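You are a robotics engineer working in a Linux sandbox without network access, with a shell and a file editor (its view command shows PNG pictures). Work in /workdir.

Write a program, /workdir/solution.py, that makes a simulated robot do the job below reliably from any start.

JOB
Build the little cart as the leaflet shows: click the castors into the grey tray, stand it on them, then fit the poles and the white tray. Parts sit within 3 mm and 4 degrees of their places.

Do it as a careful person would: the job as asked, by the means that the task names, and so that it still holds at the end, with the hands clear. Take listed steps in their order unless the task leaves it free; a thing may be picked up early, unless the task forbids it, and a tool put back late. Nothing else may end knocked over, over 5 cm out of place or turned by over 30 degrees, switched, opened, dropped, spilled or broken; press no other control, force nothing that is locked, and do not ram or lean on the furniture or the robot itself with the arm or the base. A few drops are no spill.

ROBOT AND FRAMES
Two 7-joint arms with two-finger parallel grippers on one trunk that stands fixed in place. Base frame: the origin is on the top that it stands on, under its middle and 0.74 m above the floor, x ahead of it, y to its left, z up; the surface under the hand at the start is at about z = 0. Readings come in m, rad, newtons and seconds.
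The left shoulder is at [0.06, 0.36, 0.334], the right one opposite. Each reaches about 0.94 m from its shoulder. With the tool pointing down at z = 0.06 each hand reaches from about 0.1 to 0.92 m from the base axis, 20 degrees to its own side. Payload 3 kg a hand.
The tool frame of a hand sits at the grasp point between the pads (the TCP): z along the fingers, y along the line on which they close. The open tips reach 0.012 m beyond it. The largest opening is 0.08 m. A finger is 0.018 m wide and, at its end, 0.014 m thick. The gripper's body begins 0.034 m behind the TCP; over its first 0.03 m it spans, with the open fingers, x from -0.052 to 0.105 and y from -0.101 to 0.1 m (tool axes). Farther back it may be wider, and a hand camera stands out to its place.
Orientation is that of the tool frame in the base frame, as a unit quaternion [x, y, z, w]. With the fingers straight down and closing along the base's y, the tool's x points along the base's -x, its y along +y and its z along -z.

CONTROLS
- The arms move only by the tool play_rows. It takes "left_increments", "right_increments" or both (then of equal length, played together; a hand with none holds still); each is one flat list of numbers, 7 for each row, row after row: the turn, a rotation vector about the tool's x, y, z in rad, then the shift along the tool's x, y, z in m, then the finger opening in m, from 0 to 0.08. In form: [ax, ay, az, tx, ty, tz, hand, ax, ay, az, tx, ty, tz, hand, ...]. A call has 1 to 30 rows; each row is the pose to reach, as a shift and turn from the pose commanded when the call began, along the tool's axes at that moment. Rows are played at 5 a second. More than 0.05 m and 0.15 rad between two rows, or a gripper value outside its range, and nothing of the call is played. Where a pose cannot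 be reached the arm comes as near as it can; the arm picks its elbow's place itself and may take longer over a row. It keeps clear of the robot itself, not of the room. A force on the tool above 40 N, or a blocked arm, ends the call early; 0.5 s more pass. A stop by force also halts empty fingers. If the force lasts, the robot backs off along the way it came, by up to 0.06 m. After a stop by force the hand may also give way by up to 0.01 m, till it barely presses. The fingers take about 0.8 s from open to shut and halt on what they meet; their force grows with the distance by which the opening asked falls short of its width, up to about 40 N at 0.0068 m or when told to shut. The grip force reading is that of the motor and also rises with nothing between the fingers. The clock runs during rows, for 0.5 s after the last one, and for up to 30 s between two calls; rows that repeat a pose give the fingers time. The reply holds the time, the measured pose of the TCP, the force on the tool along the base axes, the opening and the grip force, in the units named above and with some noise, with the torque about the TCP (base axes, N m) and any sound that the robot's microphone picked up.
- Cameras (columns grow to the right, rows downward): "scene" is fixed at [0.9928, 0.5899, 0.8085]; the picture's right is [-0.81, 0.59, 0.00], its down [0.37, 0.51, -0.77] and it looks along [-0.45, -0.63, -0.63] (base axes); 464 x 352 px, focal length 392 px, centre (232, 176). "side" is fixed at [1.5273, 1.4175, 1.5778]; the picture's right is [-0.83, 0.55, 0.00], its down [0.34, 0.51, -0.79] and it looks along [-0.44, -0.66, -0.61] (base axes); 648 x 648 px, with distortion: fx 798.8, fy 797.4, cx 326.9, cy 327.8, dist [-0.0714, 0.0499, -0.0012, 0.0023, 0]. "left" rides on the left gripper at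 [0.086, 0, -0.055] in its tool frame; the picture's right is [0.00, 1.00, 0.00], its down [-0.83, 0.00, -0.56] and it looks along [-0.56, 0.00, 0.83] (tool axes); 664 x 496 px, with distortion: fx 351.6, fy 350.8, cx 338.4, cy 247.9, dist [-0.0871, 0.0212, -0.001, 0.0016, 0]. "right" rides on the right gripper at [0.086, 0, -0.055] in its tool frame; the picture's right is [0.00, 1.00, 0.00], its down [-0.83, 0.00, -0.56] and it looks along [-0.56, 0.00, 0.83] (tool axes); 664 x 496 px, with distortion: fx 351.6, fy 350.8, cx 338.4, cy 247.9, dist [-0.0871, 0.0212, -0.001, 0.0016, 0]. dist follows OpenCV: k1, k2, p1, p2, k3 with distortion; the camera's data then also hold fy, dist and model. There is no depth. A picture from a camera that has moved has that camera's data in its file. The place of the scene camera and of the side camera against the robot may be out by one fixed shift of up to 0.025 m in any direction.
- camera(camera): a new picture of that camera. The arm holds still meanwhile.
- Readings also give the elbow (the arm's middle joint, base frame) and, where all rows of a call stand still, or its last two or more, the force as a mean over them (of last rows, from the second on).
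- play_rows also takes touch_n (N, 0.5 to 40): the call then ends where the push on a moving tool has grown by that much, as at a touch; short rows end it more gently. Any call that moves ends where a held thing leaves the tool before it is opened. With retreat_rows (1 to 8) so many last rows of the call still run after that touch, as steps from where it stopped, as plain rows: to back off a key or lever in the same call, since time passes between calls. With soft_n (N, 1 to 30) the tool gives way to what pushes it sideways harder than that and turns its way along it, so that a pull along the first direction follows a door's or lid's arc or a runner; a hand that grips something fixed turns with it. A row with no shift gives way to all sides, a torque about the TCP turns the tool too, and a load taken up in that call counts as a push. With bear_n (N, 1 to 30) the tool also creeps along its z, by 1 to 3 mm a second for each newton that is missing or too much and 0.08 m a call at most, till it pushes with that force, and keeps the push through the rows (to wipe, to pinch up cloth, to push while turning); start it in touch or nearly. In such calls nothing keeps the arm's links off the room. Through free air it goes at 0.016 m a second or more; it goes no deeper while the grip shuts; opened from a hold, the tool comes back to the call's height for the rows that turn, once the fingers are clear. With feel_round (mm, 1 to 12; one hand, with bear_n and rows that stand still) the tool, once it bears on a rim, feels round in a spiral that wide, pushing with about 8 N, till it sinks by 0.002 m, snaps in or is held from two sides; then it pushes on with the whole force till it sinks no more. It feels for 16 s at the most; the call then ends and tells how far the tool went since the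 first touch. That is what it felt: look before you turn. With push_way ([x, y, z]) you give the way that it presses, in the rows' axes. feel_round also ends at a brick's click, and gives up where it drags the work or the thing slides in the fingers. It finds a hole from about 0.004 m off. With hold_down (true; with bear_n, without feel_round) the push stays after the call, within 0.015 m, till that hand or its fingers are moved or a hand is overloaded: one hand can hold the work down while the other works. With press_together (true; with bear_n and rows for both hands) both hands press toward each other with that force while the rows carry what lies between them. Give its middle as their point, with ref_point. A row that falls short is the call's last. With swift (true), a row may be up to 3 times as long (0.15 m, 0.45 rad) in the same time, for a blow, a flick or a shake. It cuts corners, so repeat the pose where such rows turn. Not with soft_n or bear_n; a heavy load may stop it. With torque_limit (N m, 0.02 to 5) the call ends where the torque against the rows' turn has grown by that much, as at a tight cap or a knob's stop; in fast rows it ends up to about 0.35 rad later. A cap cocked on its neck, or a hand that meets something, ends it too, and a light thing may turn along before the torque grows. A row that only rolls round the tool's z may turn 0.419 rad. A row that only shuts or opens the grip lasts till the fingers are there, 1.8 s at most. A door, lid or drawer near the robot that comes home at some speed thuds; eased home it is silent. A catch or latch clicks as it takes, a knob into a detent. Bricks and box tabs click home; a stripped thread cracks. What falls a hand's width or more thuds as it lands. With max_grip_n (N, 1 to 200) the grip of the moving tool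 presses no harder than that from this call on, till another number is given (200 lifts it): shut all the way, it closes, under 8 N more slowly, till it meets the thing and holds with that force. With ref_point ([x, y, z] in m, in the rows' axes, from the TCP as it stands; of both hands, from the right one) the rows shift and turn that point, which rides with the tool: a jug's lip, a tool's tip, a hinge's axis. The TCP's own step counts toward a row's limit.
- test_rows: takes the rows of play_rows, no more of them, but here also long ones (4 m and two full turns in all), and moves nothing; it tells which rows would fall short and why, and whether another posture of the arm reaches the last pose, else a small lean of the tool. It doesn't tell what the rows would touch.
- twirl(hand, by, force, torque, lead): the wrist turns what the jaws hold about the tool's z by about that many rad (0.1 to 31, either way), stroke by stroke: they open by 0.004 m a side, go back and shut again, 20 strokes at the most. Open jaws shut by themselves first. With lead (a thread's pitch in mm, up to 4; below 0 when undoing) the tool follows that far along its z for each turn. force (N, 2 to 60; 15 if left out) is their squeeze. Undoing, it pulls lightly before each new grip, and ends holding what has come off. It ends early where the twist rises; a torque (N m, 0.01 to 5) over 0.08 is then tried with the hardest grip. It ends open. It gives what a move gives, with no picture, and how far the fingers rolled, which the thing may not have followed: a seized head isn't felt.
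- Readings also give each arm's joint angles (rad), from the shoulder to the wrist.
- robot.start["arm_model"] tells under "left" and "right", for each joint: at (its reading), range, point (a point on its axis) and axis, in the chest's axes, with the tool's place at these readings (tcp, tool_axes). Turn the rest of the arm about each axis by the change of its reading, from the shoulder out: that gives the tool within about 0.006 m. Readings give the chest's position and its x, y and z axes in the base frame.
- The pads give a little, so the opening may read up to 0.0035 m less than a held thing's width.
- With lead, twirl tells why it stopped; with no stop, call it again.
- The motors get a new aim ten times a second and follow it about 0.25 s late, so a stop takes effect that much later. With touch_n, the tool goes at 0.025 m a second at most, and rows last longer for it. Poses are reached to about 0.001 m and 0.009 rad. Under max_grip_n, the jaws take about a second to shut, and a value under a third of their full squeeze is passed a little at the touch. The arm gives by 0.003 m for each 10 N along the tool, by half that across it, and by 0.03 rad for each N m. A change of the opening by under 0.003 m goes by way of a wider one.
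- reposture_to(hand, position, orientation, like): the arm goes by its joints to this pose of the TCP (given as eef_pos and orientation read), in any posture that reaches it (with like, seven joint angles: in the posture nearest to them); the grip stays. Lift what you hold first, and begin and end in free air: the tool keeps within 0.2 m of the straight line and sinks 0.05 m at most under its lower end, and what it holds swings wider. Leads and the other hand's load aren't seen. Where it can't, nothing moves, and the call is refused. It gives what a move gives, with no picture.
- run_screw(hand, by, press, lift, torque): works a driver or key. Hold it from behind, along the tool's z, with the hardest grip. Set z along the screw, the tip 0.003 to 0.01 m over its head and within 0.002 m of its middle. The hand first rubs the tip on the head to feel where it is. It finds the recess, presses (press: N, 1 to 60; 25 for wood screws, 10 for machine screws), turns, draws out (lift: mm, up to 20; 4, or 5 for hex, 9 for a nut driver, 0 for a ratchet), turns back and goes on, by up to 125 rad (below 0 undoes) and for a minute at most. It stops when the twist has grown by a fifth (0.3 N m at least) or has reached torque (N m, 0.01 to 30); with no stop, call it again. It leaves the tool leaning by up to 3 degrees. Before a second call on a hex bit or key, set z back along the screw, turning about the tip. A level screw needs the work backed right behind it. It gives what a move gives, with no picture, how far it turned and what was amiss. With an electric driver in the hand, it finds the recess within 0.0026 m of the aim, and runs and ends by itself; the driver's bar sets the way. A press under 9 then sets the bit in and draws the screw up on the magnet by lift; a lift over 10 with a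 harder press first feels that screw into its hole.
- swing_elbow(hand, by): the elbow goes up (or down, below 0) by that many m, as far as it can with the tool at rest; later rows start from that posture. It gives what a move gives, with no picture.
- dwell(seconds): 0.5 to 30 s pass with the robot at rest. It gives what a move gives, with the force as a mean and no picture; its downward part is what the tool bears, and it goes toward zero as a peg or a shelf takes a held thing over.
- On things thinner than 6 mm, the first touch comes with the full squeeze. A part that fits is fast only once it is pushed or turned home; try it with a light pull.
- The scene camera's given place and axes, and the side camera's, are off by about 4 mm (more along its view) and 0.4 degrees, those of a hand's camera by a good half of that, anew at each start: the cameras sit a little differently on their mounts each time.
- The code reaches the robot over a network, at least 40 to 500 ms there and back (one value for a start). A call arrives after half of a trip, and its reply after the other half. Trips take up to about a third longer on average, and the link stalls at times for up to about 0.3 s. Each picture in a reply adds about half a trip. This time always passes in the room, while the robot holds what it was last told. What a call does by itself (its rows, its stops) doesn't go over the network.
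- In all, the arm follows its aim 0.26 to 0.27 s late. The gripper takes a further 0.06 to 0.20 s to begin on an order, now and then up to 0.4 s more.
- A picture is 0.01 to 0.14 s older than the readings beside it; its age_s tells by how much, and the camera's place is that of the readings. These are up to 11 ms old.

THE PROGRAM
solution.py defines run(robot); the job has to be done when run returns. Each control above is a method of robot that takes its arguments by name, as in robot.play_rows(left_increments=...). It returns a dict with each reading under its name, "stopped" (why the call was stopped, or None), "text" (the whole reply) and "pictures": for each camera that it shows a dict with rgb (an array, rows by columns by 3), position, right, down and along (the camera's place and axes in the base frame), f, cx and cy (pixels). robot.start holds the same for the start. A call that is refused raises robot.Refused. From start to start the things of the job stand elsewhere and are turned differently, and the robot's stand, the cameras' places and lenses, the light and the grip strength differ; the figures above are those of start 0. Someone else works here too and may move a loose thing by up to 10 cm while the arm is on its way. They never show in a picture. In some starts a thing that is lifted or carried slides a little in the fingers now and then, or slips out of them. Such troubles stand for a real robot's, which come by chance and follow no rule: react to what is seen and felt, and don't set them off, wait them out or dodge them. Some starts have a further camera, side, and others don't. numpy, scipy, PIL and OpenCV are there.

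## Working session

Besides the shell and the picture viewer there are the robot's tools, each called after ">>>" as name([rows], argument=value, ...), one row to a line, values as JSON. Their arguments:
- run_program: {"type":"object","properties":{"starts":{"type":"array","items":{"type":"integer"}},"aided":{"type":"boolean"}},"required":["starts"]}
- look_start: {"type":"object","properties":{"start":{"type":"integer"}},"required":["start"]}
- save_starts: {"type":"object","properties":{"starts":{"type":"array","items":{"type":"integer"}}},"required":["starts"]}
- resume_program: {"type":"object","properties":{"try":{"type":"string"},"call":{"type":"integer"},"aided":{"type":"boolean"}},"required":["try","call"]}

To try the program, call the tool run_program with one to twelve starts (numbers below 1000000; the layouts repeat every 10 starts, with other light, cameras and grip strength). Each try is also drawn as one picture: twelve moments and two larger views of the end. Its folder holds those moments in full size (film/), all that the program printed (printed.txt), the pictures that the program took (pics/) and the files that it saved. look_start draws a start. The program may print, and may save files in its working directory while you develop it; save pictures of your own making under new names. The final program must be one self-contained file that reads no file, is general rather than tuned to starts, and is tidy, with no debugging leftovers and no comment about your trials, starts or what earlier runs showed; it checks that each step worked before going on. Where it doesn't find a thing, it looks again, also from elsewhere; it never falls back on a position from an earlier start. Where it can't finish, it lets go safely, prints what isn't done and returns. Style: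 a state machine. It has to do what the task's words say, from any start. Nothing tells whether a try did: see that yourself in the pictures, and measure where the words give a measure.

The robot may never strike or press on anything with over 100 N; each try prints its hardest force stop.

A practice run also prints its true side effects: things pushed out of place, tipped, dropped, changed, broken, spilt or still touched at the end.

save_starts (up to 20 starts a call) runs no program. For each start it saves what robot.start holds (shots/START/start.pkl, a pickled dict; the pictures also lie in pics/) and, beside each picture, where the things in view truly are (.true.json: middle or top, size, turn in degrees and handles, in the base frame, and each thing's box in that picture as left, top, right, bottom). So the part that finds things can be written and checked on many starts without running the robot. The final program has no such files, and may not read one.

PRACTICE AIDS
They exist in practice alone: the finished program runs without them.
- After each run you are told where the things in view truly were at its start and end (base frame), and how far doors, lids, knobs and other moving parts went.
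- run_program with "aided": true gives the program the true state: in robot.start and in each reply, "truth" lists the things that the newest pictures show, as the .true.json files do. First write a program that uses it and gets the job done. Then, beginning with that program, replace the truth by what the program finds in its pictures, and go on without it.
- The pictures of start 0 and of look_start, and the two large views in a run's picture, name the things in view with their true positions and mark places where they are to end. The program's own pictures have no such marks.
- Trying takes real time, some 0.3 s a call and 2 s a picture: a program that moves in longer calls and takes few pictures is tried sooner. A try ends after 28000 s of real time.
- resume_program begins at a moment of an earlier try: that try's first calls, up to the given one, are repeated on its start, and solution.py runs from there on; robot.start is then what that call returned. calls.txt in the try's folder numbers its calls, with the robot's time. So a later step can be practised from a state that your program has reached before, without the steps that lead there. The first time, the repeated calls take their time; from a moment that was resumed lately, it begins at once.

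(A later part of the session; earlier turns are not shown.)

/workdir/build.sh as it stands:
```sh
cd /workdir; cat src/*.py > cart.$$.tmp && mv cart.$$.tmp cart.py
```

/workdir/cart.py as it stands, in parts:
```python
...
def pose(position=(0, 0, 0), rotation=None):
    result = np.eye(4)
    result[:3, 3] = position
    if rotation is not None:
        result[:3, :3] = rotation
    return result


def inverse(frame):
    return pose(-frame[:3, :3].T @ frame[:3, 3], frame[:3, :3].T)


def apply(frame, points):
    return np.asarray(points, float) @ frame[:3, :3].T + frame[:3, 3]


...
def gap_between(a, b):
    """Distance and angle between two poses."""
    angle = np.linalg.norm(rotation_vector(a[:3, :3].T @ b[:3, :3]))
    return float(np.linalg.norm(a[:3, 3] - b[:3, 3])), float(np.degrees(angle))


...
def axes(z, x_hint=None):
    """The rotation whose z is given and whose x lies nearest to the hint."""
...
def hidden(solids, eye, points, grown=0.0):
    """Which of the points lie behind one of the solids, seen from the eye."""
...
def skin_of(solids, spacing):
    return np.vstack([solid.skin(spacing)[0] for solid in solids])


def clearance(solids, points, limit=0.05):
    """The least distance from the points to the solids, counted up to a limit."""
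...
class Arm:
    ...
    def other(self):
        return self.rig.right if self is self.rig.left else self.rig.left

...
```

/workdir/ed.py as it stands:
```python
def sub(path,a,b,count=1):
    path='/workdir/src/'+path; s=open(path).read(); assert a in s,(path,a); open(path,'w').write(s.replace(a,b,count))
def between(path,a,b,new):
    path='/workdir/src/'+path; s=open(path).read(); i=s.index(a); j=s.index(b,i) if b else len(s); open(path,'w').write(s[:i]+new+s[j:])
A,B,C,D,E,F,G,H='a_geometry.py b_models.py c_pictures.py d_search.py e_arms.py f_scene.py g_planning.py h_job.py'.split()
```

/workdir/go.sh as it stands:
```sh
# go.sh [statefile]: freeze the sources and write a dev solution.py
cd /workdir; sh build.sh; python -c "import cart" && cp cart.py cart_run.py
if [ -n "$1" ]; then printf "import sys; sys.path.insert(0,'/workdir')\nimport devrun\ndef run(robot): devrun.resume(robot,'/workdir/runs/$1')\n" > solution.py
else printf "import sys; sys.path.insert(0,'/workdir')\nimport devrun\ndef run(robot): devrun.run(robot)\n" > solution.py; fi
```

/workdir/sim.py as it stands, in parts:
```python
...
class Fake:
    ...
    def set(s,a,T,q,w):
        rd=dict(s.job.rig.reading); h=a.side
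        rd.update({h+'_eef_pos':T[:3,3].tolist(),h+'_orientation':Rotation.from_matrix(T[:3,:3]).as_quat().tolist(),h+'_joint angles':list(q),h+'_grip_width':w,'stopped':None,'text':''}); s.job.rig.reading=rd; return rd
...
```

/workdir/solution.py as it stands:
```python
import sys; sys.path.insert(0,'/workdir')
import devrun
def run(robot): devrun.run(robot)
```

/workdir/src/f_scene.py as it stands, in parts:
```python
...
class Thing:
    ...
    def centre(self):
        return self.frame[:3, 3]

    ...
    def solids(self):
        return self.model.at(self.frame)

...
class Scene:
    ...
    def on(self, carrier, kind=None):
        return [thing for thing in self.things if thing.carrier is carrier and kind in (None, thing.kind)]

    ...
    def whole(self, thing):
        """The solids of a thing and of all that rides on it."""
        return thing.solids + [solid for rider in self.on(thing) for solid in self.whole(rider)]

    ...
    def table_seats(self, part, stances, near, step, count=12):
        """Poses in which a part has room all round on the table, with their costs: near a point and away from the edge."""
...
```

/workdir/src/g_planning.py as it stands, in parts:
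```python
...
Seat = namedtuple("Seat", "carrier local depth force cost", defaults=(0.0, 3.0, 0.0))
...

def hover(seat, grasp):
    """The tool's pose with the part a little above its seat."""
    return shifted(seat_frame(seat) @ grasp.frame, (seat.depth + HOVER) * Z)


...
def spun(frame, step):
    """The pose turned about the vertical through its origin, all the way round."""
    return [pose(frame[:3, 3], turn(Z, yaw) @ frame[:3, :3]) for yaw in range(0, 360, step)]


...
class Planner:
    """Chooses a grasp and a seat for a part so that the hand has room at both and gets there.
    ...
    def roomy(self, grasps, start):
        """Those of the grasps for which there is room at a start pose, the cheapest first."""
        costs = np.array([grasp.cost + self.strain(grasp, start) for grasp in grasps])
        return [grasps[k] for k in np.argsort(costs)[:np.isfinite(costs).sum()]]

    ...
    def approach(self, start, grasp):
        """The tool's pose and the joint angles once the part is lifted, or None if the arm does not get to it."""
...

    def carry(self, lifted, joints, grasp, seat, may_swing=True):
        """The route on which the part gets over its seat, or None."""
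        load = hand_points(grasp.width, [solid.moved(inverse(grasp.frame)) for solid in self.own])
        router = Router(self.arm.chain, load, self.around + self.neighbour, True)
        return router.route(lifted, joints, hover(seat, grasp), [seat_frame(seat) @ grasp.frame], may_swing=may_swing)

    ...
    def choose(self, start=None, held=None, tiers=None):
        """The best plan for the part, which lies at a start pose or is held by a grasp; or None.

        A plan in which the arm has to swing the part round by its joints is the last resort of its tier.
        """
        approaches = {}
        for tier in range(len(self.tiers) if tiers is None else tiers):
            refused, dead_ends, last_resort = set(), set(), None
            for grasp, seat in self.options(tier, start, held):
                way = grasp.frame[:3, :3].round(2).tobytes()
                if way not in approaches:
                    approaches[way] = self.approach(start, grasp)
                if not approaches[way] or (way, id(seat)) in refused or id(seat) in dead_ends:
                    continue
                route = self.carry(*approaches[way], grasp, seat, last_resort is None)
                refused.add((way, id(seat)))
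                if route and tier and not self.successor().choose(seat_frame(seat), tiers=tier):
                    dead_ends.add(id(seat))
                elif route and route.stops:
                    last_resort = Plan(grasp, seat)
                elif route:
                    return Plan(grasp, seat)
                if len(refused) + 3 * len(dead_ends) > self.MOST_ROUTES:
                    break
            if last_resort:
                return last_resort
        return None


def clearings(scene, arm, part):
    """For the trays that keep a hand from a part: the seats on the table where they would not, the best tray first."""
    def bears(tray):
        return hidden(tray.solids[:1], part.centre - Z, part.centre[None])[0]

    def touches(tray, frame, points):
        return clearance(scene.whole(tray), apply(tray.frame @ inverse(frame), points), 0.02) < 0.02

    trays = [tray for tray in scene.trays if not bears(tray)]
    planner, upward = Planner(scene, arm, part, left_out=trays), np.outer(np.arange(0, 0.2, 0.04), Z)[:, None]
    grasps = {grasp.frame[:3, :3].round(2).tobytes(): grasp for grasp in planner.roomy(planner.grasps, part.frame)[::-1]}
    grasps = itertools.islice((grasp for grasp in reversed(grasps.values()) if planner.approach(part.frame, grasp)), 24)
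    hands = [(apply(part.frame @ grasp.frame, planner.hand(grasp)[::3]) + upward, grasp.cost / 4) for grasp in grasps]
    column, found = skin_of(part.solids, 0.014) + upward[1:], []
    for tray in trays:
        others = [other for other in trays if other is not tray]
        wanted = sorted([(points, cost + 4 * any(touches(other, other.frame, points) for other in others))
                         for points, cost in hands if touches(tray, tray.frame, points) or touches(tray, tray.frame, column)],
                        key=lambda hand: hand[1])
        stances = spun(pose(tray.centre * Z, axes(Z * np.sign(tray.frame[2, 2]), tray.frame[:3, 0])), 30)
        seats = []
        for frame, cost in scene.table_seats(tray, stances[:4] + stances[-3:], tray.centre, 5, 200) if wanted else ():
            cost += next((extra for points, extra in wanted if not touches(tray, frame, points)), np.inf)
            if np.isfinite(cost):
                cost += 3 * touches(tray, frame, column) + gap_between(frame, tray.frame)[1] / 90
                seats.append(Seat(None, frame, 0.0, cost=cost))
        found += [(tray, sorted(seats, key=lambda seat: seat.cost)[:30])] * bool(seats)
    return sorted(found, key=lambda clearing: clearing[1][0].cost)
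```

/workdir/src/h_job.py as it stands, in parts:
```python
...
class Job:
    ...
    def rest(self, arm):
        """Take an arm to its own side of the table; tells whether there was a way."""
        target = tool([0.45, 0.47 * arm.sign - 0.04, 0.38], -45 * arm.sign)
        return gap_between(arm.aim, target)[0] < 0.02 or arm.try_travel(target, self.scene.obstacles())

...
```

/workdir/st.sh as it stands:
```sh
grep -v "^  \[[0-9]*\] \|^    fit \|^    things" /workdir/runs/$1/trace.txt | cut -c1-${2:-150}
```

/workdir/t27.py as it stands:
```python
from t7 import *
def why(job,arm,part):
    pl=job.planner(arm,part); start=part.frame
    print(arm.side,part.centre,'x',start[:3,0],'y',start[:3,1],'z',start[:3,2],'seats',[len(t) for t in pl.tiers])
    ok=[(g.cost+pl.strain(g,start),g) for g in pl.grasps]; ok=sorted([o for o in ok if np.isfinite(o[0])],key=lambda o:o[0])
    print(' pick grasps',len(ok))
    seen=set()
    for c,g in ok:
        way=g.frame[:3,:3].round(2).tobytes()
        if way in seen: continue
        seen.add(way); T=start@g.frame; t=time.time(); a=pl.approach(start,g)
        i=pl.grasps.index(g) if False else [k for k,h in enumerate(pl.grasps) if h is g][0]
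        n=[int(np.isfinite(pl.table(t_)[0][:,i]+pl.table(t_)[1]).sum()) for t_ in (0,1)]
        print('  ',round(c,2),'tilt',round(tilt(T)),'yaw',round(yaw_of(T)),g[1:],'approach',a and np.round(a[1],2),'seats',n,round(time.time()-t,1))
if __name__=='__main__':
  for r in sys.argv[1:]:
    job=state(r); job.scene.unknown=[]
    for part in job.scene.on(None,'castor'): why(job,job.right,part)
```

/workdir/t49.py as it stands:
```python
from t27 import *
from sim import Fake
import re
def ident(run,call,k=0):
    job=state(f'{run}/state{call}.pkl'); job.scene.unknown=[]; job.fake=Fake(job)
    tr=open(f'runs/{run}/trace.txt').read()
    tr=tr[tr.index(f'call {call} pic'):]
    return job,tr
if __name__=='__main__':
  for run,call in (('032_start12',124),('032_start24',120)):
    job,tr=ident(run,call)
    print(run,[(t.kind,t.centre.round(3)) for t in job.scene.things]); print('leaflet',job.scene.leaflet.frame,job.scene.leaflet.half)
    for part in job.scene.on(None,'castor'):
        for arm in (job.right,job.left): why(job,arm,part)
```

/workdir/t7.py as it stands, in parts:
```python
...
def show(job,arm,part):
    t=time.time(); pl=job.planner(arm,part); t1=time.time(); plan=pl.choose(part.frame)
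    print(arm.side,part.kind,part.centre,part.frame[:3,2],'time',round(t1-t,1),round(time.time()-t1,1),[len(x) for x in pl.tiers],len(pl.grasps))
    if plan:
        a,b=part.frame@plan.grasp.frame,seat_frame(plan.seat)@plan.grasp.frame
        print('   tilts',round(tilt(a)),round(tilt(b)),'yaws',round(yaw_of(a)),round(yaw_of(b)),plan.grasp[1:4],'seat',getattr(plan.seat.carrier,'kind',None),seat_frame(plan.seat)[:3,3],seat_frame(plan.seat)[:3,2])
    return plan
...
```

```bash
cd /workdir; python - <<'E'
import re,glob,numpy as np
for f in sorted(glob.glob('runs/*/trace.txt')):
    seen=[]
    for l in open(f):
        if l.startswith('  DROPPED pole') or re.match(r'\w+: the pole has slipped',l): print(f[5:-10],l.strip()[:100])
        m=re.match(r'pole fit \[(.*?)\] \[(.*?)\] (.*)',l)
        if m and float(m.group(3))>0.5:
            c=np.array(m.group(1).split(),float)
            if all(np.linalg.norm(c-s)>0.02 for s in seen): seen.append(c); print(f[5:-10],'      ',c.round(3),np.array(m.group(2).split(),float).round(2))
E
cat slips.py | head -30
```

```text
025_start2 DROPPED pole [ 0.4644 -0.034   0.2734] 0.0
025_start2 DROPPED pole [0.4019 0.0516 0.413 ] 0.0
025_start2 DROPPED pole [ 0.3994 -0.3565  0.4327] 0.0
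025_start7 DROPPED pole [ 0.417  -0.0357  0.4353] 0.0
025_start7 DROPPED pole [ 0.4655 -0.1504  0.2727] 0.0
025_start7 DROPPED pole [ 0.4656 -0.4063  0.273 ] 0.0001
030_start27 DROPPED pole [ 0.5249 -0.2371  0.2725] 0.0001
030_start27        [ 0.622 -0.3    0.008] [-0.83 -0.55  0.03]
031_start32        [0.456 0.049 0.088] [-0.36  0.91  0.2 ]
032_start14 place: the pole has slipped out of the fingers
032_start14        [ 0.35  -0.195  0.008] [-0.47  0.88 -0.  ]
032_start14 DROPPED pole [0.5591 0.0519 0.2734] 0.0
032_start14        [0.447 0.164 0.007] [-0.75 -0.66 -0.  ]
import re,sys,glob
for f in sorted(sum((glob.glob(f'runs/{p}*/trace.txt') for p in sys.argv[1:]),[])):
    kind=None; n=0; out=[]; last=None
    for l in open(f):
        if l.startswith('plan'): kind=l.split()[2][:3]; n+=1
        m=re.match(r'    hold (\d+) ([\d.]+) \[(.*?)\] ([\d.]+)',l)
        if m: last=m; continue
        if last:
            v=[float(x) for x in last.group(3).split()]
            if max(map(abs,v))>3.5: out.append(f'{n}{kind}:slid{v}/{last.group(4)}')
            last=None
        if 'DROPPED' in l: out.append('(hook)')
        if re.match(r'^[a-z_]+: .*(slipped|left the tool)',l): out.append(f'{n}{kind}:DROP@'+l.split(':')[0]+''.join(re.findall(r'row (\d+)',l)))
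    print(f.split('/')[1],n,'picks',' '.join(out))
```

```bash
cd /workdir; python slips.py 02[4-9] 03 | cut -c1-260
```

```text
025_start2 11 picks (hook) (hook) (hook) (hook) (hook)
025_start7 19 picks (hook) (hook) 15pol:slid[-3.8, 0.5, 1.4]/0.5 (hook) (hook) (hook)
026_start2 10 picks 
026_start3 17 picks 
027_start0 14 picks 7gre:DROP@fetch_grey_tray 13whi:DROP@fetch_white_tray
027_start3 13 picks 
027_start4 12 picks 2cas:DROP@place1 3cas:DROP@place
027_start5 4 picks 3cas:DROP@place25 4cas:slid[4.5, 0.8, -0.7]/5.5
028_start3 4 picks 
028_start5 3 picks 
028_start6 3 picks 
028_start7 11 picks 
029_start11 10 picks 4cas:DROP@fetch_castor 5cas:DROP@place5 8cas:slid[-20.2, -0.1, 17.0]/1.1 8cas:DROP@place30 9cas:slid[-16.4, -0.4, 12.5]/6.9
029_start13 42 picks 3cas:DROP@fetch_castor6 36gre:DROP@hand_over9
029_start15 12 picks 
029_start16 11 picks 
029_start8 7 picks 7gre:DROP@hand_over
029_start9 9 picks 7cas:DROP@place17 9gre:slid[4.1, -0.7, 22.4]/2.6
030_start21 16 picks 1cas:DROP@place11 6cas:slid[-11.4, 0.1, 10.9]/29.3 (hook) 10gre:slid[12.5, 0.0, 18.4]/17.1 10gre:DROP@place
030_start27 12 picks 6gre:slid[13.2, 0.3, 18.9]/17.4 6gre:DROP@place (hook) (hook)
031_start31 14 picks 4cas:DROP@place11
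031_start32 11 picks 6pol:slid[-1.2, 0.2, 14.6]/0.3 7pol:DROP@place20 11whi:slid[-0.7, -0.7, 8.7]/1.5
031_start33 13 picks 
031_start34 11 picks 5gre:DROP@hand_over21
031_start38 12 picks 6gre:DROP@fetch_grey_tray 7gre:slid[-4.1, -0.0, -3.0]/0.4 10pol:slid[-1.6, 0.1, 19.6]/0.1 11pol:slid[2.0, -0.1, 22.1]/1.9
031_start40 12 picks 
032_start12 5 picks 3cas:DROP@place 4cas:DROP@fetch_castor
032_start14 9 picks 6pol:DROP@place (hook)
032_start22 12 picks 8pol:slid[-3.7, 0.0, 0.8]/0.3 (hook) 12whi:slid[-0.8, 0.3, 6.2]/1.0
032_start24 4 picks 1cas:DROP@place10
```

```bash
cd /workdir; cat > /tmp/e.py <<'E'
from ed import *
between(G,'def clearings(scene',None,'''def clearings(scene, arm, part):
    """The trays that keep a hand from a part, each with seats on the table where it would not; the best first."""
    def touches(tray, frame, points):
        return clearance(scene.whole(tray), apply(tray.frame @ inverse(frame), points), 0.02) < 0.02

    trays = [tray for tray in scene.trays if not hidden(tray.solids[:1], part.centre - Z, part.centre[None])[0]]
    planner, upward = Planner(scene, arm, part, left_out=trays), np.outer(np.arange(0, 0.2, 0.04), Z)[:, None]
    over_part, found = skin_of(part.solids, 0.014) + upward[1:], []
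    hands = [(grasp.cost / 4, apply(part.frame @ grasp.frame, planner.hand(grasp)[::3]) + upward)
             for grasp in itertools.islice(planner.within_reach(part.frame), 24)]
    for tray in trays:
        spaces = [(cost + 4 * any(touches(other, other.frame, hand) for other in trays if other is not tray), hand)
                  for cost, hand in hands if touches(tray, tray.frame, hand) or touches(tray, tray.frame, over_part)]
        spaces.sort(key=lambda space: space[0])
        stances = spun(pose(tray.centre * Z, axes(Z * np.sign(tray.frame[2, 2]), tray.frame[:3, 0])), 30)
        seats = []
        for frame, cost in scene.table_seats(tray, stances[:4] + stances[-3:], tray.centre, 5, 200) if spaces else ():
            cost += next((extra for extra, hand in spaces if not touches(tray, frame, hand)), np.inf)
            if np.isfinite(cost):
                cost += 3 * touches(tray, frame, over_part) + gap_between(frame, tray.frame)[1] / 90
                seats.append(Seat(None, frame, cost=cost))
        if seats:
            found.append((tray, sorted(seats, key=lambda seat: seat.cost)[:30]))
    return sorted(found, key=lambda clearing: clearing[1][0].cost)


''')
sub(G,'''    def carry(self''','''    def within_reach(self, start):
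        """The grasps to which the arm gets at a start pose, the cheapest first, and one for each attitude of the hand."""
        seen = set()
        for grasp in self.roomy(self.grasps, start):
            if attitude(grasp) not in seen and self.approach(start, grasp):
                yield grasp
            seen.add(attitude(grasp))

    def carry(self''')
sub(G,'way = grasp.frame[:3, :3].round(2).tobytes()','way = attitude(grasp)')
sub(G,'''def hover(seat''','''def attitude(grasp):
    return tuple(grasp.frame[:3, :3].round(2).ravel())


def hover(seat''')
E
PYTHONPATH=. python /tmp/e.py; timeout 500 python t52.py castor 12,56,87,89;  cat > t53.py <<'E'
from t49 import *
for run,call in (('032_start12',124),('032_start24',120),('032_start14',252)):
    job,tr=ident(run,call)
    for part in job.scene.on(None,'castor')+job.scene.on(None,'pole'):
        job.rest(job.left); p=show(job,job.right,part)
        if not p:
            t=time.time(); print([(tr.kind,(s[0].local[:3,3]-tr.centre).round(2),round(s[0].cost,1)) for tr,s in clearings(job.scene,job.right,part)],time.time()-t)
E
timeout 500 python t53.py
```

```text
12 1 [ 0.3645 -0.0235  0.0225] ['grey  by [ 4. -1.] 0 r 6s']
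56 1 [0.2769 0.2341 0.0225] ['white by [7. 1.] 60 l 7s']
87 1 [ 0.3473 -0.1325  0.02  ] ['grey  by [ 3. -1.] 0 r 7s']
89 1 [ 0.3427 -0.1693  0.02  ] ['grey  by [ 6. -3.] 0 r 6s']
castor {1: 4}
right castor [ 0.3549 -0.0345  0.0205] [-0.0947 -0.9926  0.0764] time 0.6 15.1 [1, 48, 207] 250
[('grey tray', array([0.04, 0.01, 0.  ]), np.float64(1.5))] 6.420519590377808
right castor [ 0.3928 -0.2894  0.0212] [-0.959   0.2825  0.0245] time 0.5 12.4 [1, 48, 192] 259
   tilts 13 0 yaws -46 15 (np.float64(0.057), np.float64(0.04297380556088286), 5.0) seat None [ 0.58 -0.55  0.02] [-0.7071 -0.7071  0.    ]
right pole [0.4474 0.1642 0.0071] [-0.7498 -0.6617 -0.    ] time 0.2 0.2 [48, 96, 98] 60
[('grey tray', array([ 0.08, -0.06,  0.  ]), np.float64(1.1)), ('white tray', array([0.03, 0.02, 0.  ]), np.float64(1.9))] 3.403320074081421
right pole [ 0.3506 -0.1956  0.0077] [-0.4672  0.8841  0.0042] time 0.2 0.1 [48, 96, 96] 60
[('grey tray', array([0.04, 0.02, 0.  ]), np.float64(0.8))] 1.5256221294403076
```

```bash
cd /workdir; sh go.sh; cat drops
```

```text
{"12":{"white tray":[0.5],"pole":[0.5]},"14":{"white tray":[0.75],"pole":[0,0.8]},"22":{"white tray":[0.95],"pole":[0,0,0.3]},"24":{"white tray":[0.3,0.62],"pole":[0,0,0,0.9]}}
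```

>>> run_program(starts=[12,24,14,22])

```text
start 12: the program ran to its end; ended at 1140 s after 391 calls; force stops 0; side effects: none; picture: runs/033_start12/film.png
truly, at the start (base frame, m): grey cart tray middle [0.483, -0.058, 0.021], turned 84.0 degrees; cart pole middle [0.465, -0.443, 0.099], turned 0.0 degrees; cart pole middle [0.465, -0.363, 0.099], turned 0.0 degrees; cart pole middle [0.395, -0.443, 0.099], turned 0.0 degrees; cart pole middle [0.395, -0.363, 0.099], turned 0.0 degrees; white cart tray middle [0.567, 0.244, 0.021], turned 4.0 degrees; castor middle [0.615, -0.443, 0.043], turned 90.0 degrees; castor middle [0.615, -0.363, 0.043], turned 90.0 degrees; castor middle [0.535, -0.443, 0.043], turned 90.0 degrees; castor middle [0.535, -0.363, 0.043], turned 90.0 degrees; cart parts board middle [0.51, -0.403, 0.02], turned 90.0 degrees; cart leaflet middle [0.181, -0.009, 0.133], turned 96.0 degrees
truly, at the end (base frame, m): grey cart tray middle [0.482, -0.069, 0.068], turned -90.0 degrees; cart pole middle [0.475, -0.091, 0.071], turned 20.0 degrees; cart pole middle [0.404, -0.192, 0.155], turned 0.0 degrees; cart pole middle [0.56, -0.193, 0.155], turned -1.0 degrees; cart pole middle [0.404, 0.054, 0.155], turned 0.0 degrees; white cart tray middle [0.567, 0.244, 0.021], turned 4.0 degrees; castor middle [0.55, 0.054, 0.03], turned -91.0 degrees; castor middle [0.394, 0.054, 0.03], turned -91.0 degrees; castor middle [0.549, -0.193, 0.03], turned -90.0 degrees; castor middle [0.393, -0.192, 0.03], turned -91.0 degrees; cart parts board middle [0.51, -0.403, 0.02], turned 90.0 degrees
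place: dropped on purpose; fetch_pole: there is no way to take a pole; make_room: there is no way to make room at a pole; fetch_pole: there is no way to take a pole; make_room: there is no way to make room at a pole; fetch_pole: there is no way to take a pole; make_room: there is no way to make room at a pole; fetch_pole: there is no way to take a pole; Not done: fitting the poles, fitting the white tray. | t 1139.8 calls 391

start 24: the program ran to its end; ended at 816 s after 295 calls; force stops 0; side effects: none; picture: runs/033_start24/film.png
truly, at the start (base frame, m): grey cart tray middle [0.468, -0.078, 0.021], turned 91.0 degrees; cart pole middle [0.465, -0.443, 0.099], turned 0.0 degrees; cart pole middle [0.465, -0.363, 0.099], turned 0.0 degrees; cart pole middle [0.395, -0.443, 0.099], turned 0.0 degrees; cart pole middle [0.395, -0.363, 0.099], turned 0.0 degrees; white cart tray middle [0.512, 0.326, 0.021], turned 25.0 degrees; castor middle [0.615, -0.443, 0.043], turned 90.0 degrees; castor middle [0.615, -0.363, 0.043], turned 90.0 degrees; castor middle [0.535, -0.443, 0.043], turned 90.0 degrees; castor middle [0.535, -0.363, 0.043], turned 90.0 degrees; cart parts board middle [0.51, -0.403, 0.02], turned 90.0 degrees; cart leaflet middle [0.201, -0.009, 0.133], turned 91.0 degrees
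truly, at the end (base frame, m): grey cart tray middle [0.478, -0.075, 0.068], turned -91.0 degrees; cart pole middle [0.398, -0.197, 0.155], turned -2.0 degrees; cart pole middle [0.402, 0.049, 0.155], turned -1.0 degrees; cart pole middle [0.554, -0.2, 0.155], turned -1.0 degrees; cart pole middle [0.558, 0.046, 0.155], turned 6.0 degrees; white cart tray middle [0.478, -0.075, 0.245], turned 89.0 degrees; castor middle [0.548, 0.047, 0.029], turned -91.0 degrees; castor middle [0.392, 0.049, 0.029], turned -91.0 degrees; castor middle [0.544, -0.199, 0.029], turned -91.0 degrees; castor middle [0.388, -0.197, 0.029], turned -91.0 degrees; cart parts board middle [0.51, -0.403, 0.02], turned 90.0 degrees
hand_over: the grey tray has slipped out of the fingers; place: dropped on purpose; fetch_white_tray: the left arm stopped: stopped in row 6 (left hand): the held thing left ; place: dropped on purpose; The cart is built. | t 816.2 calls 295

start 14: the program ran to its end; ended at 2258 s after 843 calls; force stops 0; side effects: none; picture: runs/033_start14/film.png
truly, at the start (base frame, m): grey cart tray middle [0.468, -0.078, 0.021], turned 91.0 degrees; cart pole middle [0.465, -0.443, 0.099], turned 0.0 degrees; cart pole middle [0.465, -0.363, 0.099], turned 0.0 degrees; cart pole middle [0.395, -0.443, 0.099], turned 0.0 degrees; cart pole middle [0.395, -0.363, 0.099], turned 0.0 degrees; white cart tray middle [0.512, 0.326, 0.021], turned 25.0 degrees; castor middle [0.615, -0.443, 0.043], turned 90.0 degrees; castor middle [0.615, -0.363, 0.043], turned 90.0 degrees; castor middle [0.535, -0.443, 0.043], turned 90.0 degrees; castor middle [0.535, -0.363, 0.043], turned 90.0 degrees; cart parts board middle [0.51, -0.403, 0.02], turned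 90.0 degrees; cart leaflet middle [0.201, -0.009, 0.133], turned 91.0 degrees
truly, at the end (base frame, m): grey cart tray middle [0.48, -0.071, 0.068], turned -90.0 degrees; cart pole middle [0.558, 0.051, 0.155], turned -129.0 degrees; cart pole middle [0.401, -0.194, 0.155], turned 2.0 degrees; cart pole middle [0.402, 0.052, 0.155], turned 0.0 degrees; cart pole middle [0.288, 0.109, 0.008], turned -177.0 degrees; white cart tray middle [0.359, 0.349, 0.021], turned -5.0 degrees; castor middle [0.548, 0.051, 0.03], turned -90.0 degrees; castor middle [0.392, 0.052, 0.03], turned -90.0 degrees; castor middle [0.547, -0.195, 0.03], turned -90.0 degrees; castor middle [0.391, -0.194, 0.03], turned -90.0 degrees
place: the right arm stopped: stopped in row 13 (right hand): the held thing left the tool; place: the pole has slipped out of the fingers; place: dropped on purpose; fetch_pole: there is no way to take a pole; seek_pole: a pole is not found; seek_pole: a pole is not found; seek_pole: a pole is not found; finish: reposture_to was refused: it found no way there; nothing moved; Not done: fitting the poles, fitting the white tray. | t 2258.2 calls 836

start 22: the program ran to its end; ended at 840 s after 292 calls; force stops 0; side effects: none; picture: runs/033_start22/film.png
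truly, at the start (base frame, m): grey cart tray middle [0.483, -0.058, 0.021], turned 84.0 degrees; cart pole middle [0.465, -0.443, 0.099], turned 0.0 degrees; cart pole middle [0.465, -0.363, 0.099], turned 0.0 degrees; cart pole middle [0.395, -0.443, 0.099], turned 0.0 degrees; cart pole middle [0.395, -0.363, 0.099], turned 0.0 degrees; white cart tray middle [0.567, 0.244, 0.021], turned 4.0 degrees; castor middle [0.615, -0.443, 0.043], turned 90.0 degrees; castor middle [0.615, -0.363, 0.043], turned 90.0 degrees; castor middle [0.535, -0.443, 0.043], turned 90.0 degrees; castor middle [0.535, -0.363, 0.043], turned 90.0 degrees; cart parts board middle [0.51, -0.403, 0.02], turned 90.0 degrees; cart leaflet middle [0.181, -0.009, 0.133], turned 96.0 degrees
truly, at the end (base frame, m): grey cart tray middle [0.479, -0.07, 0.068], turned -90.0 degrees; cart pole middle [0.402, 0.054, 0.155], turned -1.0 degrees; cart pole middle [0.4, -0.192, 0.155], turned -2.0 degrees; cart pole middle [0.558, 0.052, 0.155], turned -2.0 degrees; cart pole middle [0.556, -0.194, 0.155], turned 0.0 degrees; white cart tray middle [0.479, -0.07, 0.245], turned 90.0 degrees; castor middle [0.548, 0.052, 0.029], turned -91.0 degrees; castor middle [0.392, 0.054, 0.029], turned -91.0 degrees; castor middle [0.546, -0.194, 0.029], turned -91.0 degrees; castor middle [0.39, -0.192, 0.029], turned -90.0 degrees; cart parts board middle [0.51, -0.403, 0.02], turned 90.0 degrees
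left_eef_pos: [0.4513, 0.4313, 0.3827]; left_orientation: [0.384, 0.924, 0.0, -0.001]; left_wrist_force: [0.1, 0.5, 0.7]; left_torque: [-0.02, 0.03, 0.0]; left_grip_width: 0.0799; left_finger_force: 0.1; place: dropped on purpose; survey: the white tray is not found; The cart is built. | t 840.4 calls 292
```

```bash
cd /workdir; sh st.sh 033_start12 170 | grep -v "^== recover\|^== survey\|^  miss\|^  high" | sed -n '/DROPPED/,$p' | head -32; echo; sh st.sh 033_start14 190 | grep -v "^== recover\|^== survey\|^  miss\|^  high" | sed -n '/fetch_pole/,$p' | head -120
```

```text
  DROPPED pole [ 0.4815 -0.0858  0.2731] 0.0001
place: dropped on purpose
== seek_pole call 164 pic 43 t 404 real 569 cpu 69
pole guess [ 0.4729 -0.0903  0.0726] [-0.3446  0.9387  0.0043] 3.6564177701090084
pole fit [ 0.4725 -0.0903  0.0722] [-0.3422  0.9396 -0.0125] 0.6042238792385854
== fetch_pole call 176 pic 49 t 432 real 604 cpu 76
plan right pole [ 0.3948 -0.363   0.1001] tilts 0 0 (0.036, 0.016, 0.0, False) [0.4032 0.0537 0.1561]
== place call 184 pic 51 t 460 real 640 cpu 88
    hold 1 0.97 [-1.   0.3  0.3] 1.1
== fetch_pole call 191 pic 52 t 474 real 664 cpu 89
plan right pole [ 0.3947 -0.4434  0.0999] tilts 0 0 (0.036, 0.016, 0.0, False) [ 0.5586 -0.1931  0.1562]
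== place call 199 pic 54 t 505 real 708 cpu 104
    hold 1 0.96 [-1.3  0.2  0.7] 1.5
== fetch_pole call 209 pic 55 t 522 real 732 cpu 105
fetch_pole: there is no way to take a pole
== seek_pole call 224 pic 59 t 578 real 824 cpu 138
pole guess [ 0.4753 -0.0938  0.0727] [ 0.3436 -0.9391 -0.0053] 3.6358478427209864
pole fit [ 0.4744 -0.092   0.0715] [ 0.3423 -0.9396  0.0014] 0.6217626871499056
== fetch_pole call 236 pic 65 t 609 real 867 cpu 149
== make_room call 238 pic 65 t 633 real 912 cpu 174
make_room: there is no way to make room at a pole
== seek_pole call 247 pic 69 t 664 real 944 cpu 180
pole guess [ 0.4755 -0.094   0.0732] [ 0.34   -0.9404  0.0061] 3.646875757362054
pole fit [ 0.4744 -0.0918  0.0713] [ 0.3435 -0.9392  0.0013] 0.6511786010447427
== fetch_pole call 259 pic 75 t 694 real 984 cpu 190
fetch_pole: there is no way to take a pole
== seek_pole call 266 pic 77 t 716 real 1005 cpu 193
pole guess [ 0.4771 -0.0986  0.0723] [-0.3386  0.9409  0.0082] 3.6275920090120244
pole fit [ 0.474  -0.0904  0.0716] [-0.3439  0.939  -0.0059] 0.6098353539291809
== fetch_pole call 278 pic 83 t 746 real 1045 cpu 205
== make_room call 280 pic 83 t 767 real 1077 cpu 224
make_room: there is no way to make room at a pole

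== fetch_pole call 148 pic 40 t 385 real 549 cpu 70
plan right pole [ 0.4643 -0.3624  0.0993] tilts 0 0 (0.036, 0.016, 0.0, False) [ 0.4012 -0.191   0.1553]
== place call 156 pic 42 t 407 real 573 cpu 74
    hold 1 0.66 [ 2.  -0.1  1.3] 2.4
    hold 4 0.89 [-1.4  0.3 21.4] 0.3
== place call 158 pic 43 t 410 real 578 cpu 75
    hold 1 0.8 [ 1.1 -0.2 -1.4] 0.4
    hold 4 0.8 [ 1.1 -0.2 -1.4] 0.4
== fetch_pole call 169 pic 46 t 433 real 611 cpu 77
plan right pole [ 0.4644 -0.4426  0.0997] tilts 0 0 (0.036, 0.016, 0.0, False) [0.402  0.0546 0.1554]
== place call 178 pic 48 t 455 real 635 cpu 80
place: the pole has slipped out of the fingers
== seek_pole call 189 pic 52 t 483 real 673 cpu 86
pole guess [0.4659 0.1776 0.0086] [ 0.9784 -0.2067 -0.0059] 3.0059677895395
pole fit [0.462  0.1789 0.0079] [ 0.9772 -0.2124 -0.0008] 0.7727418114275815
== fetch_pole call 203 pic 58 t 525 real 723 cpu 97
plan right pole [ 0.3941 -0.3627  0.0994] tilts 0 0 (0.036, 0.016, 0.0, False) [0.4012 0.0549 0.1553]
== place call 212 pic 60 t 564 real 778 cpu 112
  DROPPED pole [0.4005 0.0549 0.2736] 0.0001
place: dropped on purpose
== seek_pole call 228 pic 64 t 597 real 820 cpu 117
pole guess [0.4578 0.1792 0.0071] [-0.9766  0.2151 -0.0019] 3.033687971516878
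pole fit [0.462  0.1786 0.0079] [-0.9758  0.2183  0.0138] 0.7789004670879801
== seek_pole call 244 pic 68 t 629 real 861 cpu 127
pole guess [ 0.4048 -0.0621  0.0653] [0.0027 1.     0.0018] 0.46761514156158157
pole guess [ 0.5244 -0.2241  0.0472] [-0.7708 -0.3983  0.4973] 0.4808217184439142
pole guess [0.5447 0.255  0.0275] [0.9009 0.4339 0.0001] 0.6200528110290134
pole fit [0.5323 0.249  0.0216] [ 0.907   0.4211 -0.0008] 0.5296930468078191
== fetch_pole call 277 pic 82 t 735 real 980 cpu 148
plan right pole [ 0.3943 -0.4424  0.0998] tilts 0 0 (0.036, 0.016, 0.0, False) [0.4014 0.0549 0.1552]
== place call 286 pic 84 t 764 real 1008 cpu 153
    hold 1 0.86 [-2.9 -0.   0.4] 0.3
== fetch_pole call 293 pic 85 t 779 real 1028 cpu 154
fetch_pole: there is no way to take a pole
== seek_pole call 303 pic 89 t 804 real 1055 cpu 159
pole guess [0.4655 0.1777 0.0079] [-0.9779  0.2091  0.0016] 3.049134576902389
pole fit [0.4619 0.1785 0.0076] [-0.9768  0.2143 -0.0009] 0.7943442477094455
== seek_pole call 317 pic 95 t 845 real 1104 cpu 171
pole guess [ 0.4869 -0.0026  0.066 ] [ 0.8353 -0.5498 -0.0003] 1.1560904278123134
pole fit [ 0.4885 -0.0037  0.0637] [ 0.8342 -0.5514  0.0072] 0.4968794505559102
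pole guess [ 0.5143 -0.2311  0.0557] [-0.6909 -0.4352  0.5773] 0.5063258253375424
pole guess [0.4809 0.3987 0.0273] [-0.9043 -0.4268  0.0009] 0.5554127180595203
seek_pole: a pole is not found
== seek_pole call 359 pic 113 t 972 real 1246 cpu 195
pole guess [0.466  0.1774 0.0073] [-0.9782  0.2071  0.0124] 3.0138424196883706
pole fit [0.462  0.1785 0.0079] [-0.977   0.2133  0.0019] 0.8070724247706971
== seek_pole call 379 pic 119 t 1014 real 1298 cpu 204
pole guess [ 0.484  -0.0007  0.0663] [ 0.8343 -0.5514 -0.0007] 1.2260232827881035
pole fit [0.4626 0.0135 0.0634] [ 0.8337 -0.5521 -0.012 ] 0.46275920423682476
pole guess [ 0.4708 -0.2037  0.0186] [-0.9891  0.0858 -0.1194] 0.5266840276274913
pole guess [0.4785 0.3975 0.0274] [-0.9046 -0.4262  0.0005] 0.5655008540145453
seek_pole: a pole is not found
== seek_pole call 423 pic 135 t 1137 real 1425 cpu 225
pole guess [0.4654 0.1775 0.0066] [ 0.9778 -0.2093  0.0033] 3.0513611323989323
pole fit [0.4616 0.1785 0.0073] [ 0.9771 -0.2129 -0.0021] 0.8050139962225531
== seek_pole call 443 pic 141 t 1177 real 1469 cpu 235
pole guess [ 0.4916 -0.0059  0.0661] [ 0.8306 -0.5569 -0.0005] 1.1298151485343295
pole fit [ 0.4895 -0.0048  0.0633] [ 0.8285 -0.56   -0.0027] 0.45670271203220314
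pole guess [ 0.4678 -0.2056  0.0225] [-0.9779  0.1235 -0.1686] 0.4702192408425502
pole guess [0.4815 0.3994 0.0277] [-0.9052 -0.4249  0.0003] 0.6112540931362495
pole fit [0.4528 0.3865 0.0211] [-0.9072 -0.4203  0.0176] 0.5362985566323201
== fetch_pole call 480 pic 157 t 1288 real 1585 cpu 258
== make_room call 481 pic 157 t 1306 real 1616 cpu 278
plan right grey tray [ 0.4786 -0.0679  0.0892] tilts 0 0 (0.036, 0.0035, 0.0, False) [ 0.48   -0.07    0.0892]
== place call 490 pic 159 t 1338 real 1645 cpu 282
== lay_down call 491 pic 159 t 1340 real 1648 cpu 282
  laid [ 0.4811 -0.0705  0.0909] [ 0.0096 -0.0002  1.    ]
== seek_pole call 500 pic 161 t 1362 real 1670 cpu 284
pole guess [0.4651 0.1779 0.0081] [ 0.9777 -0.21   -0.0019] 3.0440253792221794
pole fit [0.4613 0.1788 0.0083] [ 0.9769 -0.2139  0.0023] 0.7931247124032657
== seek_pole call 520 pic 167 t 1404 real 1716 cpu 296
pole guess [ 0.4836 -0.0025  0.0666] [-0.8343  0.5512 -0.0001] 1.179609112941463
pole fit [ 0.4901 -0.0068  0.0648] [-0.8294  0.5582 -0.0205] 0.4457742382948511
pole guess [ 0.467  -0.2045  0.0177] [ 0.9936 -0.0653  0.0918] 0.5266713175006366
pole guess [0.4798 0.3978 0.0281] [-0.9053 -0.4248  0.0022] 0.5817370996646203
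seek_pole: a pole is not found
== seek_pole call 563 pic 185 t 1531 real 1841 cpu 319
pole guess [0.4657 0.1775 0.0071] [-0.977   0.2134 -0.0015] 3.0633005127688966
pole fit [0.4616 0.1786 0.0074] [-0.977   0.2133  0.0017] 0.7881902890621904
== seek_pole call 583 pic 191 t 1575 real 1885 cpu 329
pole guess [ 0.4835 -0.0026  0.0668] [ 0.8311 -0.5561  0.0021] 1.1766125163482537
pole fit [ 0.4897 -0.0065  0.0626] [ 0.8302 -0.5574 -0.0097] 0.5475090069694922
== fetch_pole call 596 pic 197 t 1612 real 1923 cpu 339
fetch_pole: there is no way to take a pole
== seek_pole call 607 pic 201 t 1658 real 1970 cpu 358
pole guess [0.4581 0.179  0.0083] [ 0.9776 -0.2104  0.009 ] 3.0742186042886344
pole fit [0.4617 0.1787 0.008 ] [ 0.9768 -0.2142  0.0022] 0.8104400568240236
== seek_pole call 623 pic 205 t 1688 real 2004 cpu 367
pole guess [ 0.4885 -0.006   0.0671] [ 0.8306 -0.5568  0.0028] 1.2048083632960362
pole fit [ 0.4895 -0.0065  0.0633] [ 0.8292 -0.5589 -0.0075] 0.5160902755387895
== fetch_pole call 636 pic 211 t 1729 real 2041 cpu 375
== make_room call 638 pic 211 t 1740 real 2065 cpu 391
plan left white tray [0.5123 0.3272 0.0403] tilts 0 0 (0.036, 0.0035, 0.0, False) [0.36   0.35   0.0403]
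== place call 647 pic 213 t 1779 real 2097 cpu 397
== lay_down call 648 pic 213 t 1782 real 2099 cpu 397
  laid [0.3601 0.3503 0.0453] [0.0001 0.0036 1.    ]
== seek_pole call 661 pic 217 t 1808 real 2125 cpu 399
pole guess [0.4546 0.1639 0.0075] [-0.9781  0.208   0.0105] 3.7807193638843892
pole fit [0.4585 0.163  0.007 ] [-0.9772  0.2125  0.005 ] 0.8461291872990296
== seek_pole call 675 pic 223 t 1846 real 2165 cpu 409
pole guess [ 0.4829 -0.0023  0.0662] [ 0.8324 -0.5542  0.0003] 1.141537200151588
pole fit [ 0.4895 -0.0063  0.0627] [ 0.8304 -0.5571 -0.0106] 0.5114865003566372
== fetch_pole call 688 pic 229 t 1882 real 2202 cpu 417
plan left pole [0.4585 0.163  0.007 ] tilts 15 75 (0.03, 0.016, 1.5, False) [0.5575 0.0524 0.1551]
== place call 715 pic 231 t 1931 real 2242 cpu 423
    hold 1 0.7 [ 2.   0.2 -1.4] 0.5
    hold 4 0.7 [ 2.   0.2 -1.4] 0.6
    hold 36 0.71 [ 2.   0.2 -1.4] 0.5
== fetch_pole call 726 pic 234 t 1964 real 2287 cpu 432
fetch_pole: there is no way to take a pole
== seek_pole call 737 pic 238 t 1992 real 2314 cpu 435
pole guess [ 0.4926 -0.0081  0.0663] [-0.8338  0.5521 -0.0007] 1.174769484940874
pole fit [ 0.4898 -0.0063  0.064 ] [-0.8322  0.5544 -0.014 ] 0.4601893074243702
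pole guess [-0.7235 -0.0804  0.026 ] [ 0.9572 -0.1648 -0.238 ] 0.884030541395787
seek_pole: the right arm stopped: it fell short
== seek_pole call 770 pic 252 t 2084 real 2412 cpu 453
pole guess [ 0.4892 -0.0059  0.0666] [-0.8356  0.5493 -0.0018] 1.2399296133153972
pole fit [ 0.4892 -0.0055  0.0649] [-0.8359  0.5481 -0.0301] 0.48342608888595273
pole guess [-0.7731 -0.0722  0.0262] [ 0.9569 -0.1581 -0.2436] 0.9187501764199295
seek_pole: the right arm stopped: it fell short
```

```bash
cd /workdir; grep -h -A1 "pole guess" runs/03[012]*/trace.txt | grep -v "^--" | awk '{print $1,$2,$NF}' | paste - - | sort -k3 -n | head -8; ls runs/033_start14/film; sed -n '/^def locate_pole/,/^def [a-z_]*(/p' src/d_search.py
```

```text
pole guess 2.8319514768812333	pole fit 0.7632892236848117
pole guess 2.9538798615831543	pole fit 0.8247637175186714
pole guess 2.9592181253873586	pole fit 0.8179282042944978
pole guess 2.9810090876386006	pole fit 0.8455774406196888
pole guess 2.985238662661775	pole fit 0.8103917865140299
pole guess 3.006707347389239	pole fit 0.8330701145435823
pole guess 3.013072448256578	pole fit 0.8196271432714809
pole guess 3.0195392828877354	pole fit 0.8054881319336938
00_0s.png
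01_74s.png
02_138s.png
03_198s.png
04_324s.png
05_502s.png
06_801s.png
07_1051s.png
08_1306s.png
09_1531s.png
10_1893s.png
11_2258s.png
def locate_pole(pictures, table, screens, floors, solids):
    """The likeliest pose of a pole that stands, lies or leans on the solids, and in how many views it shows.

    Each straight edge is tried as a flank at all heights.  The best rods then climb toward
    poses in which they match better and rest on something.
    """
    found = [sharp_edges(picture, table, screens) for picture in pictures]
    views = [(picture, edges) for picture, (_, edges) in zip(pictures, found)]
    levels = np.array(list(itertools.product(np.arange(POLE_RADIUS, 0.26, 0.007), repeat=2)))[..., None]
    ground, seeds = heights(floors), []
    for picture, (stretches, _) in zip(pictures, found):
        for rays in stretches:
            flanks = picture.eye + rays * (levels - picture.eye[2]) / np.minimum(rays[:, 2:], -0.1)
            ends = np.vstack([flanks + side * POLE_RADIUS * unit(np.cross(*rays)) for side in (-1, 1)])
            ends = ends[(np.linalg.norm(ends[:, 1] - ends[:, 0], axis=1) < POLE_LENGTH + 0.01)
                        & (ends[..., 2] > under(ends, ground)).all(1)]
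            if len(ends):
                scores = pole_likeness(ends, views, 4)
                seeds.append((scores.max(), ends[scores.argmax()]))
    if not seeds:
        return pose(), 0.0

    def rods(centres, directions):
        return centres[:, None] + unit(directions)[:, None] * np.array([[-0.5], [0.5]]) * POLE_LENGTH

    def merit(ends):
        spine = ends[:, :1] + (ends[:, 1:] - ends[:, :1]) * np.linspace(0.04, 0.96, 24)[:, None]
        gaps = np.min([solid.distance(spine) for solid in solids], axis=(0, 2)) - POLE_RADIUS
        return pole_likeness(ends, views, 24, floors) * np.exp(-np.maximum(np.abs(gaps) - 0.002, 0) / 0.02)

    seeds = np.array([ends for _, ends in sorted(seeds, key=lambda seed: -seed[0])[:24]])
    along = unit(seeds[:, 1] - seeds[:, 0])
    ends = np.vstack([rods(seeds.mean(1) + slide * along, along) for slide in np.arange(-0.08, 0.081, 0.008)])
    scores, random = merit(ends), np.random.default_rng(0)
    for survivors, size in zip(np.geomspace(100, 4, 24).astype(int), np.geomspace(0.005, 0.001, 24)):
        kept = np.resize(np.argsort(-scores)[:survivors], 100)
        ends, scores = ends[kept], scores[kept]
        tried = ends + random.normal(size=ends.shape) * size
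        tried = rods(tried.mean(1), tried[:, 1] - tried[:, 0])
        merits = merit(tried)
        ends[merits > scores], scores = tried[merits > scores], np.maximum(scores, merits)
    first, last = ends[scores.argmax()]
    return pose((first + last) / 2, axes(last - first)), float(scores.max())


def table_top(pictures):
```

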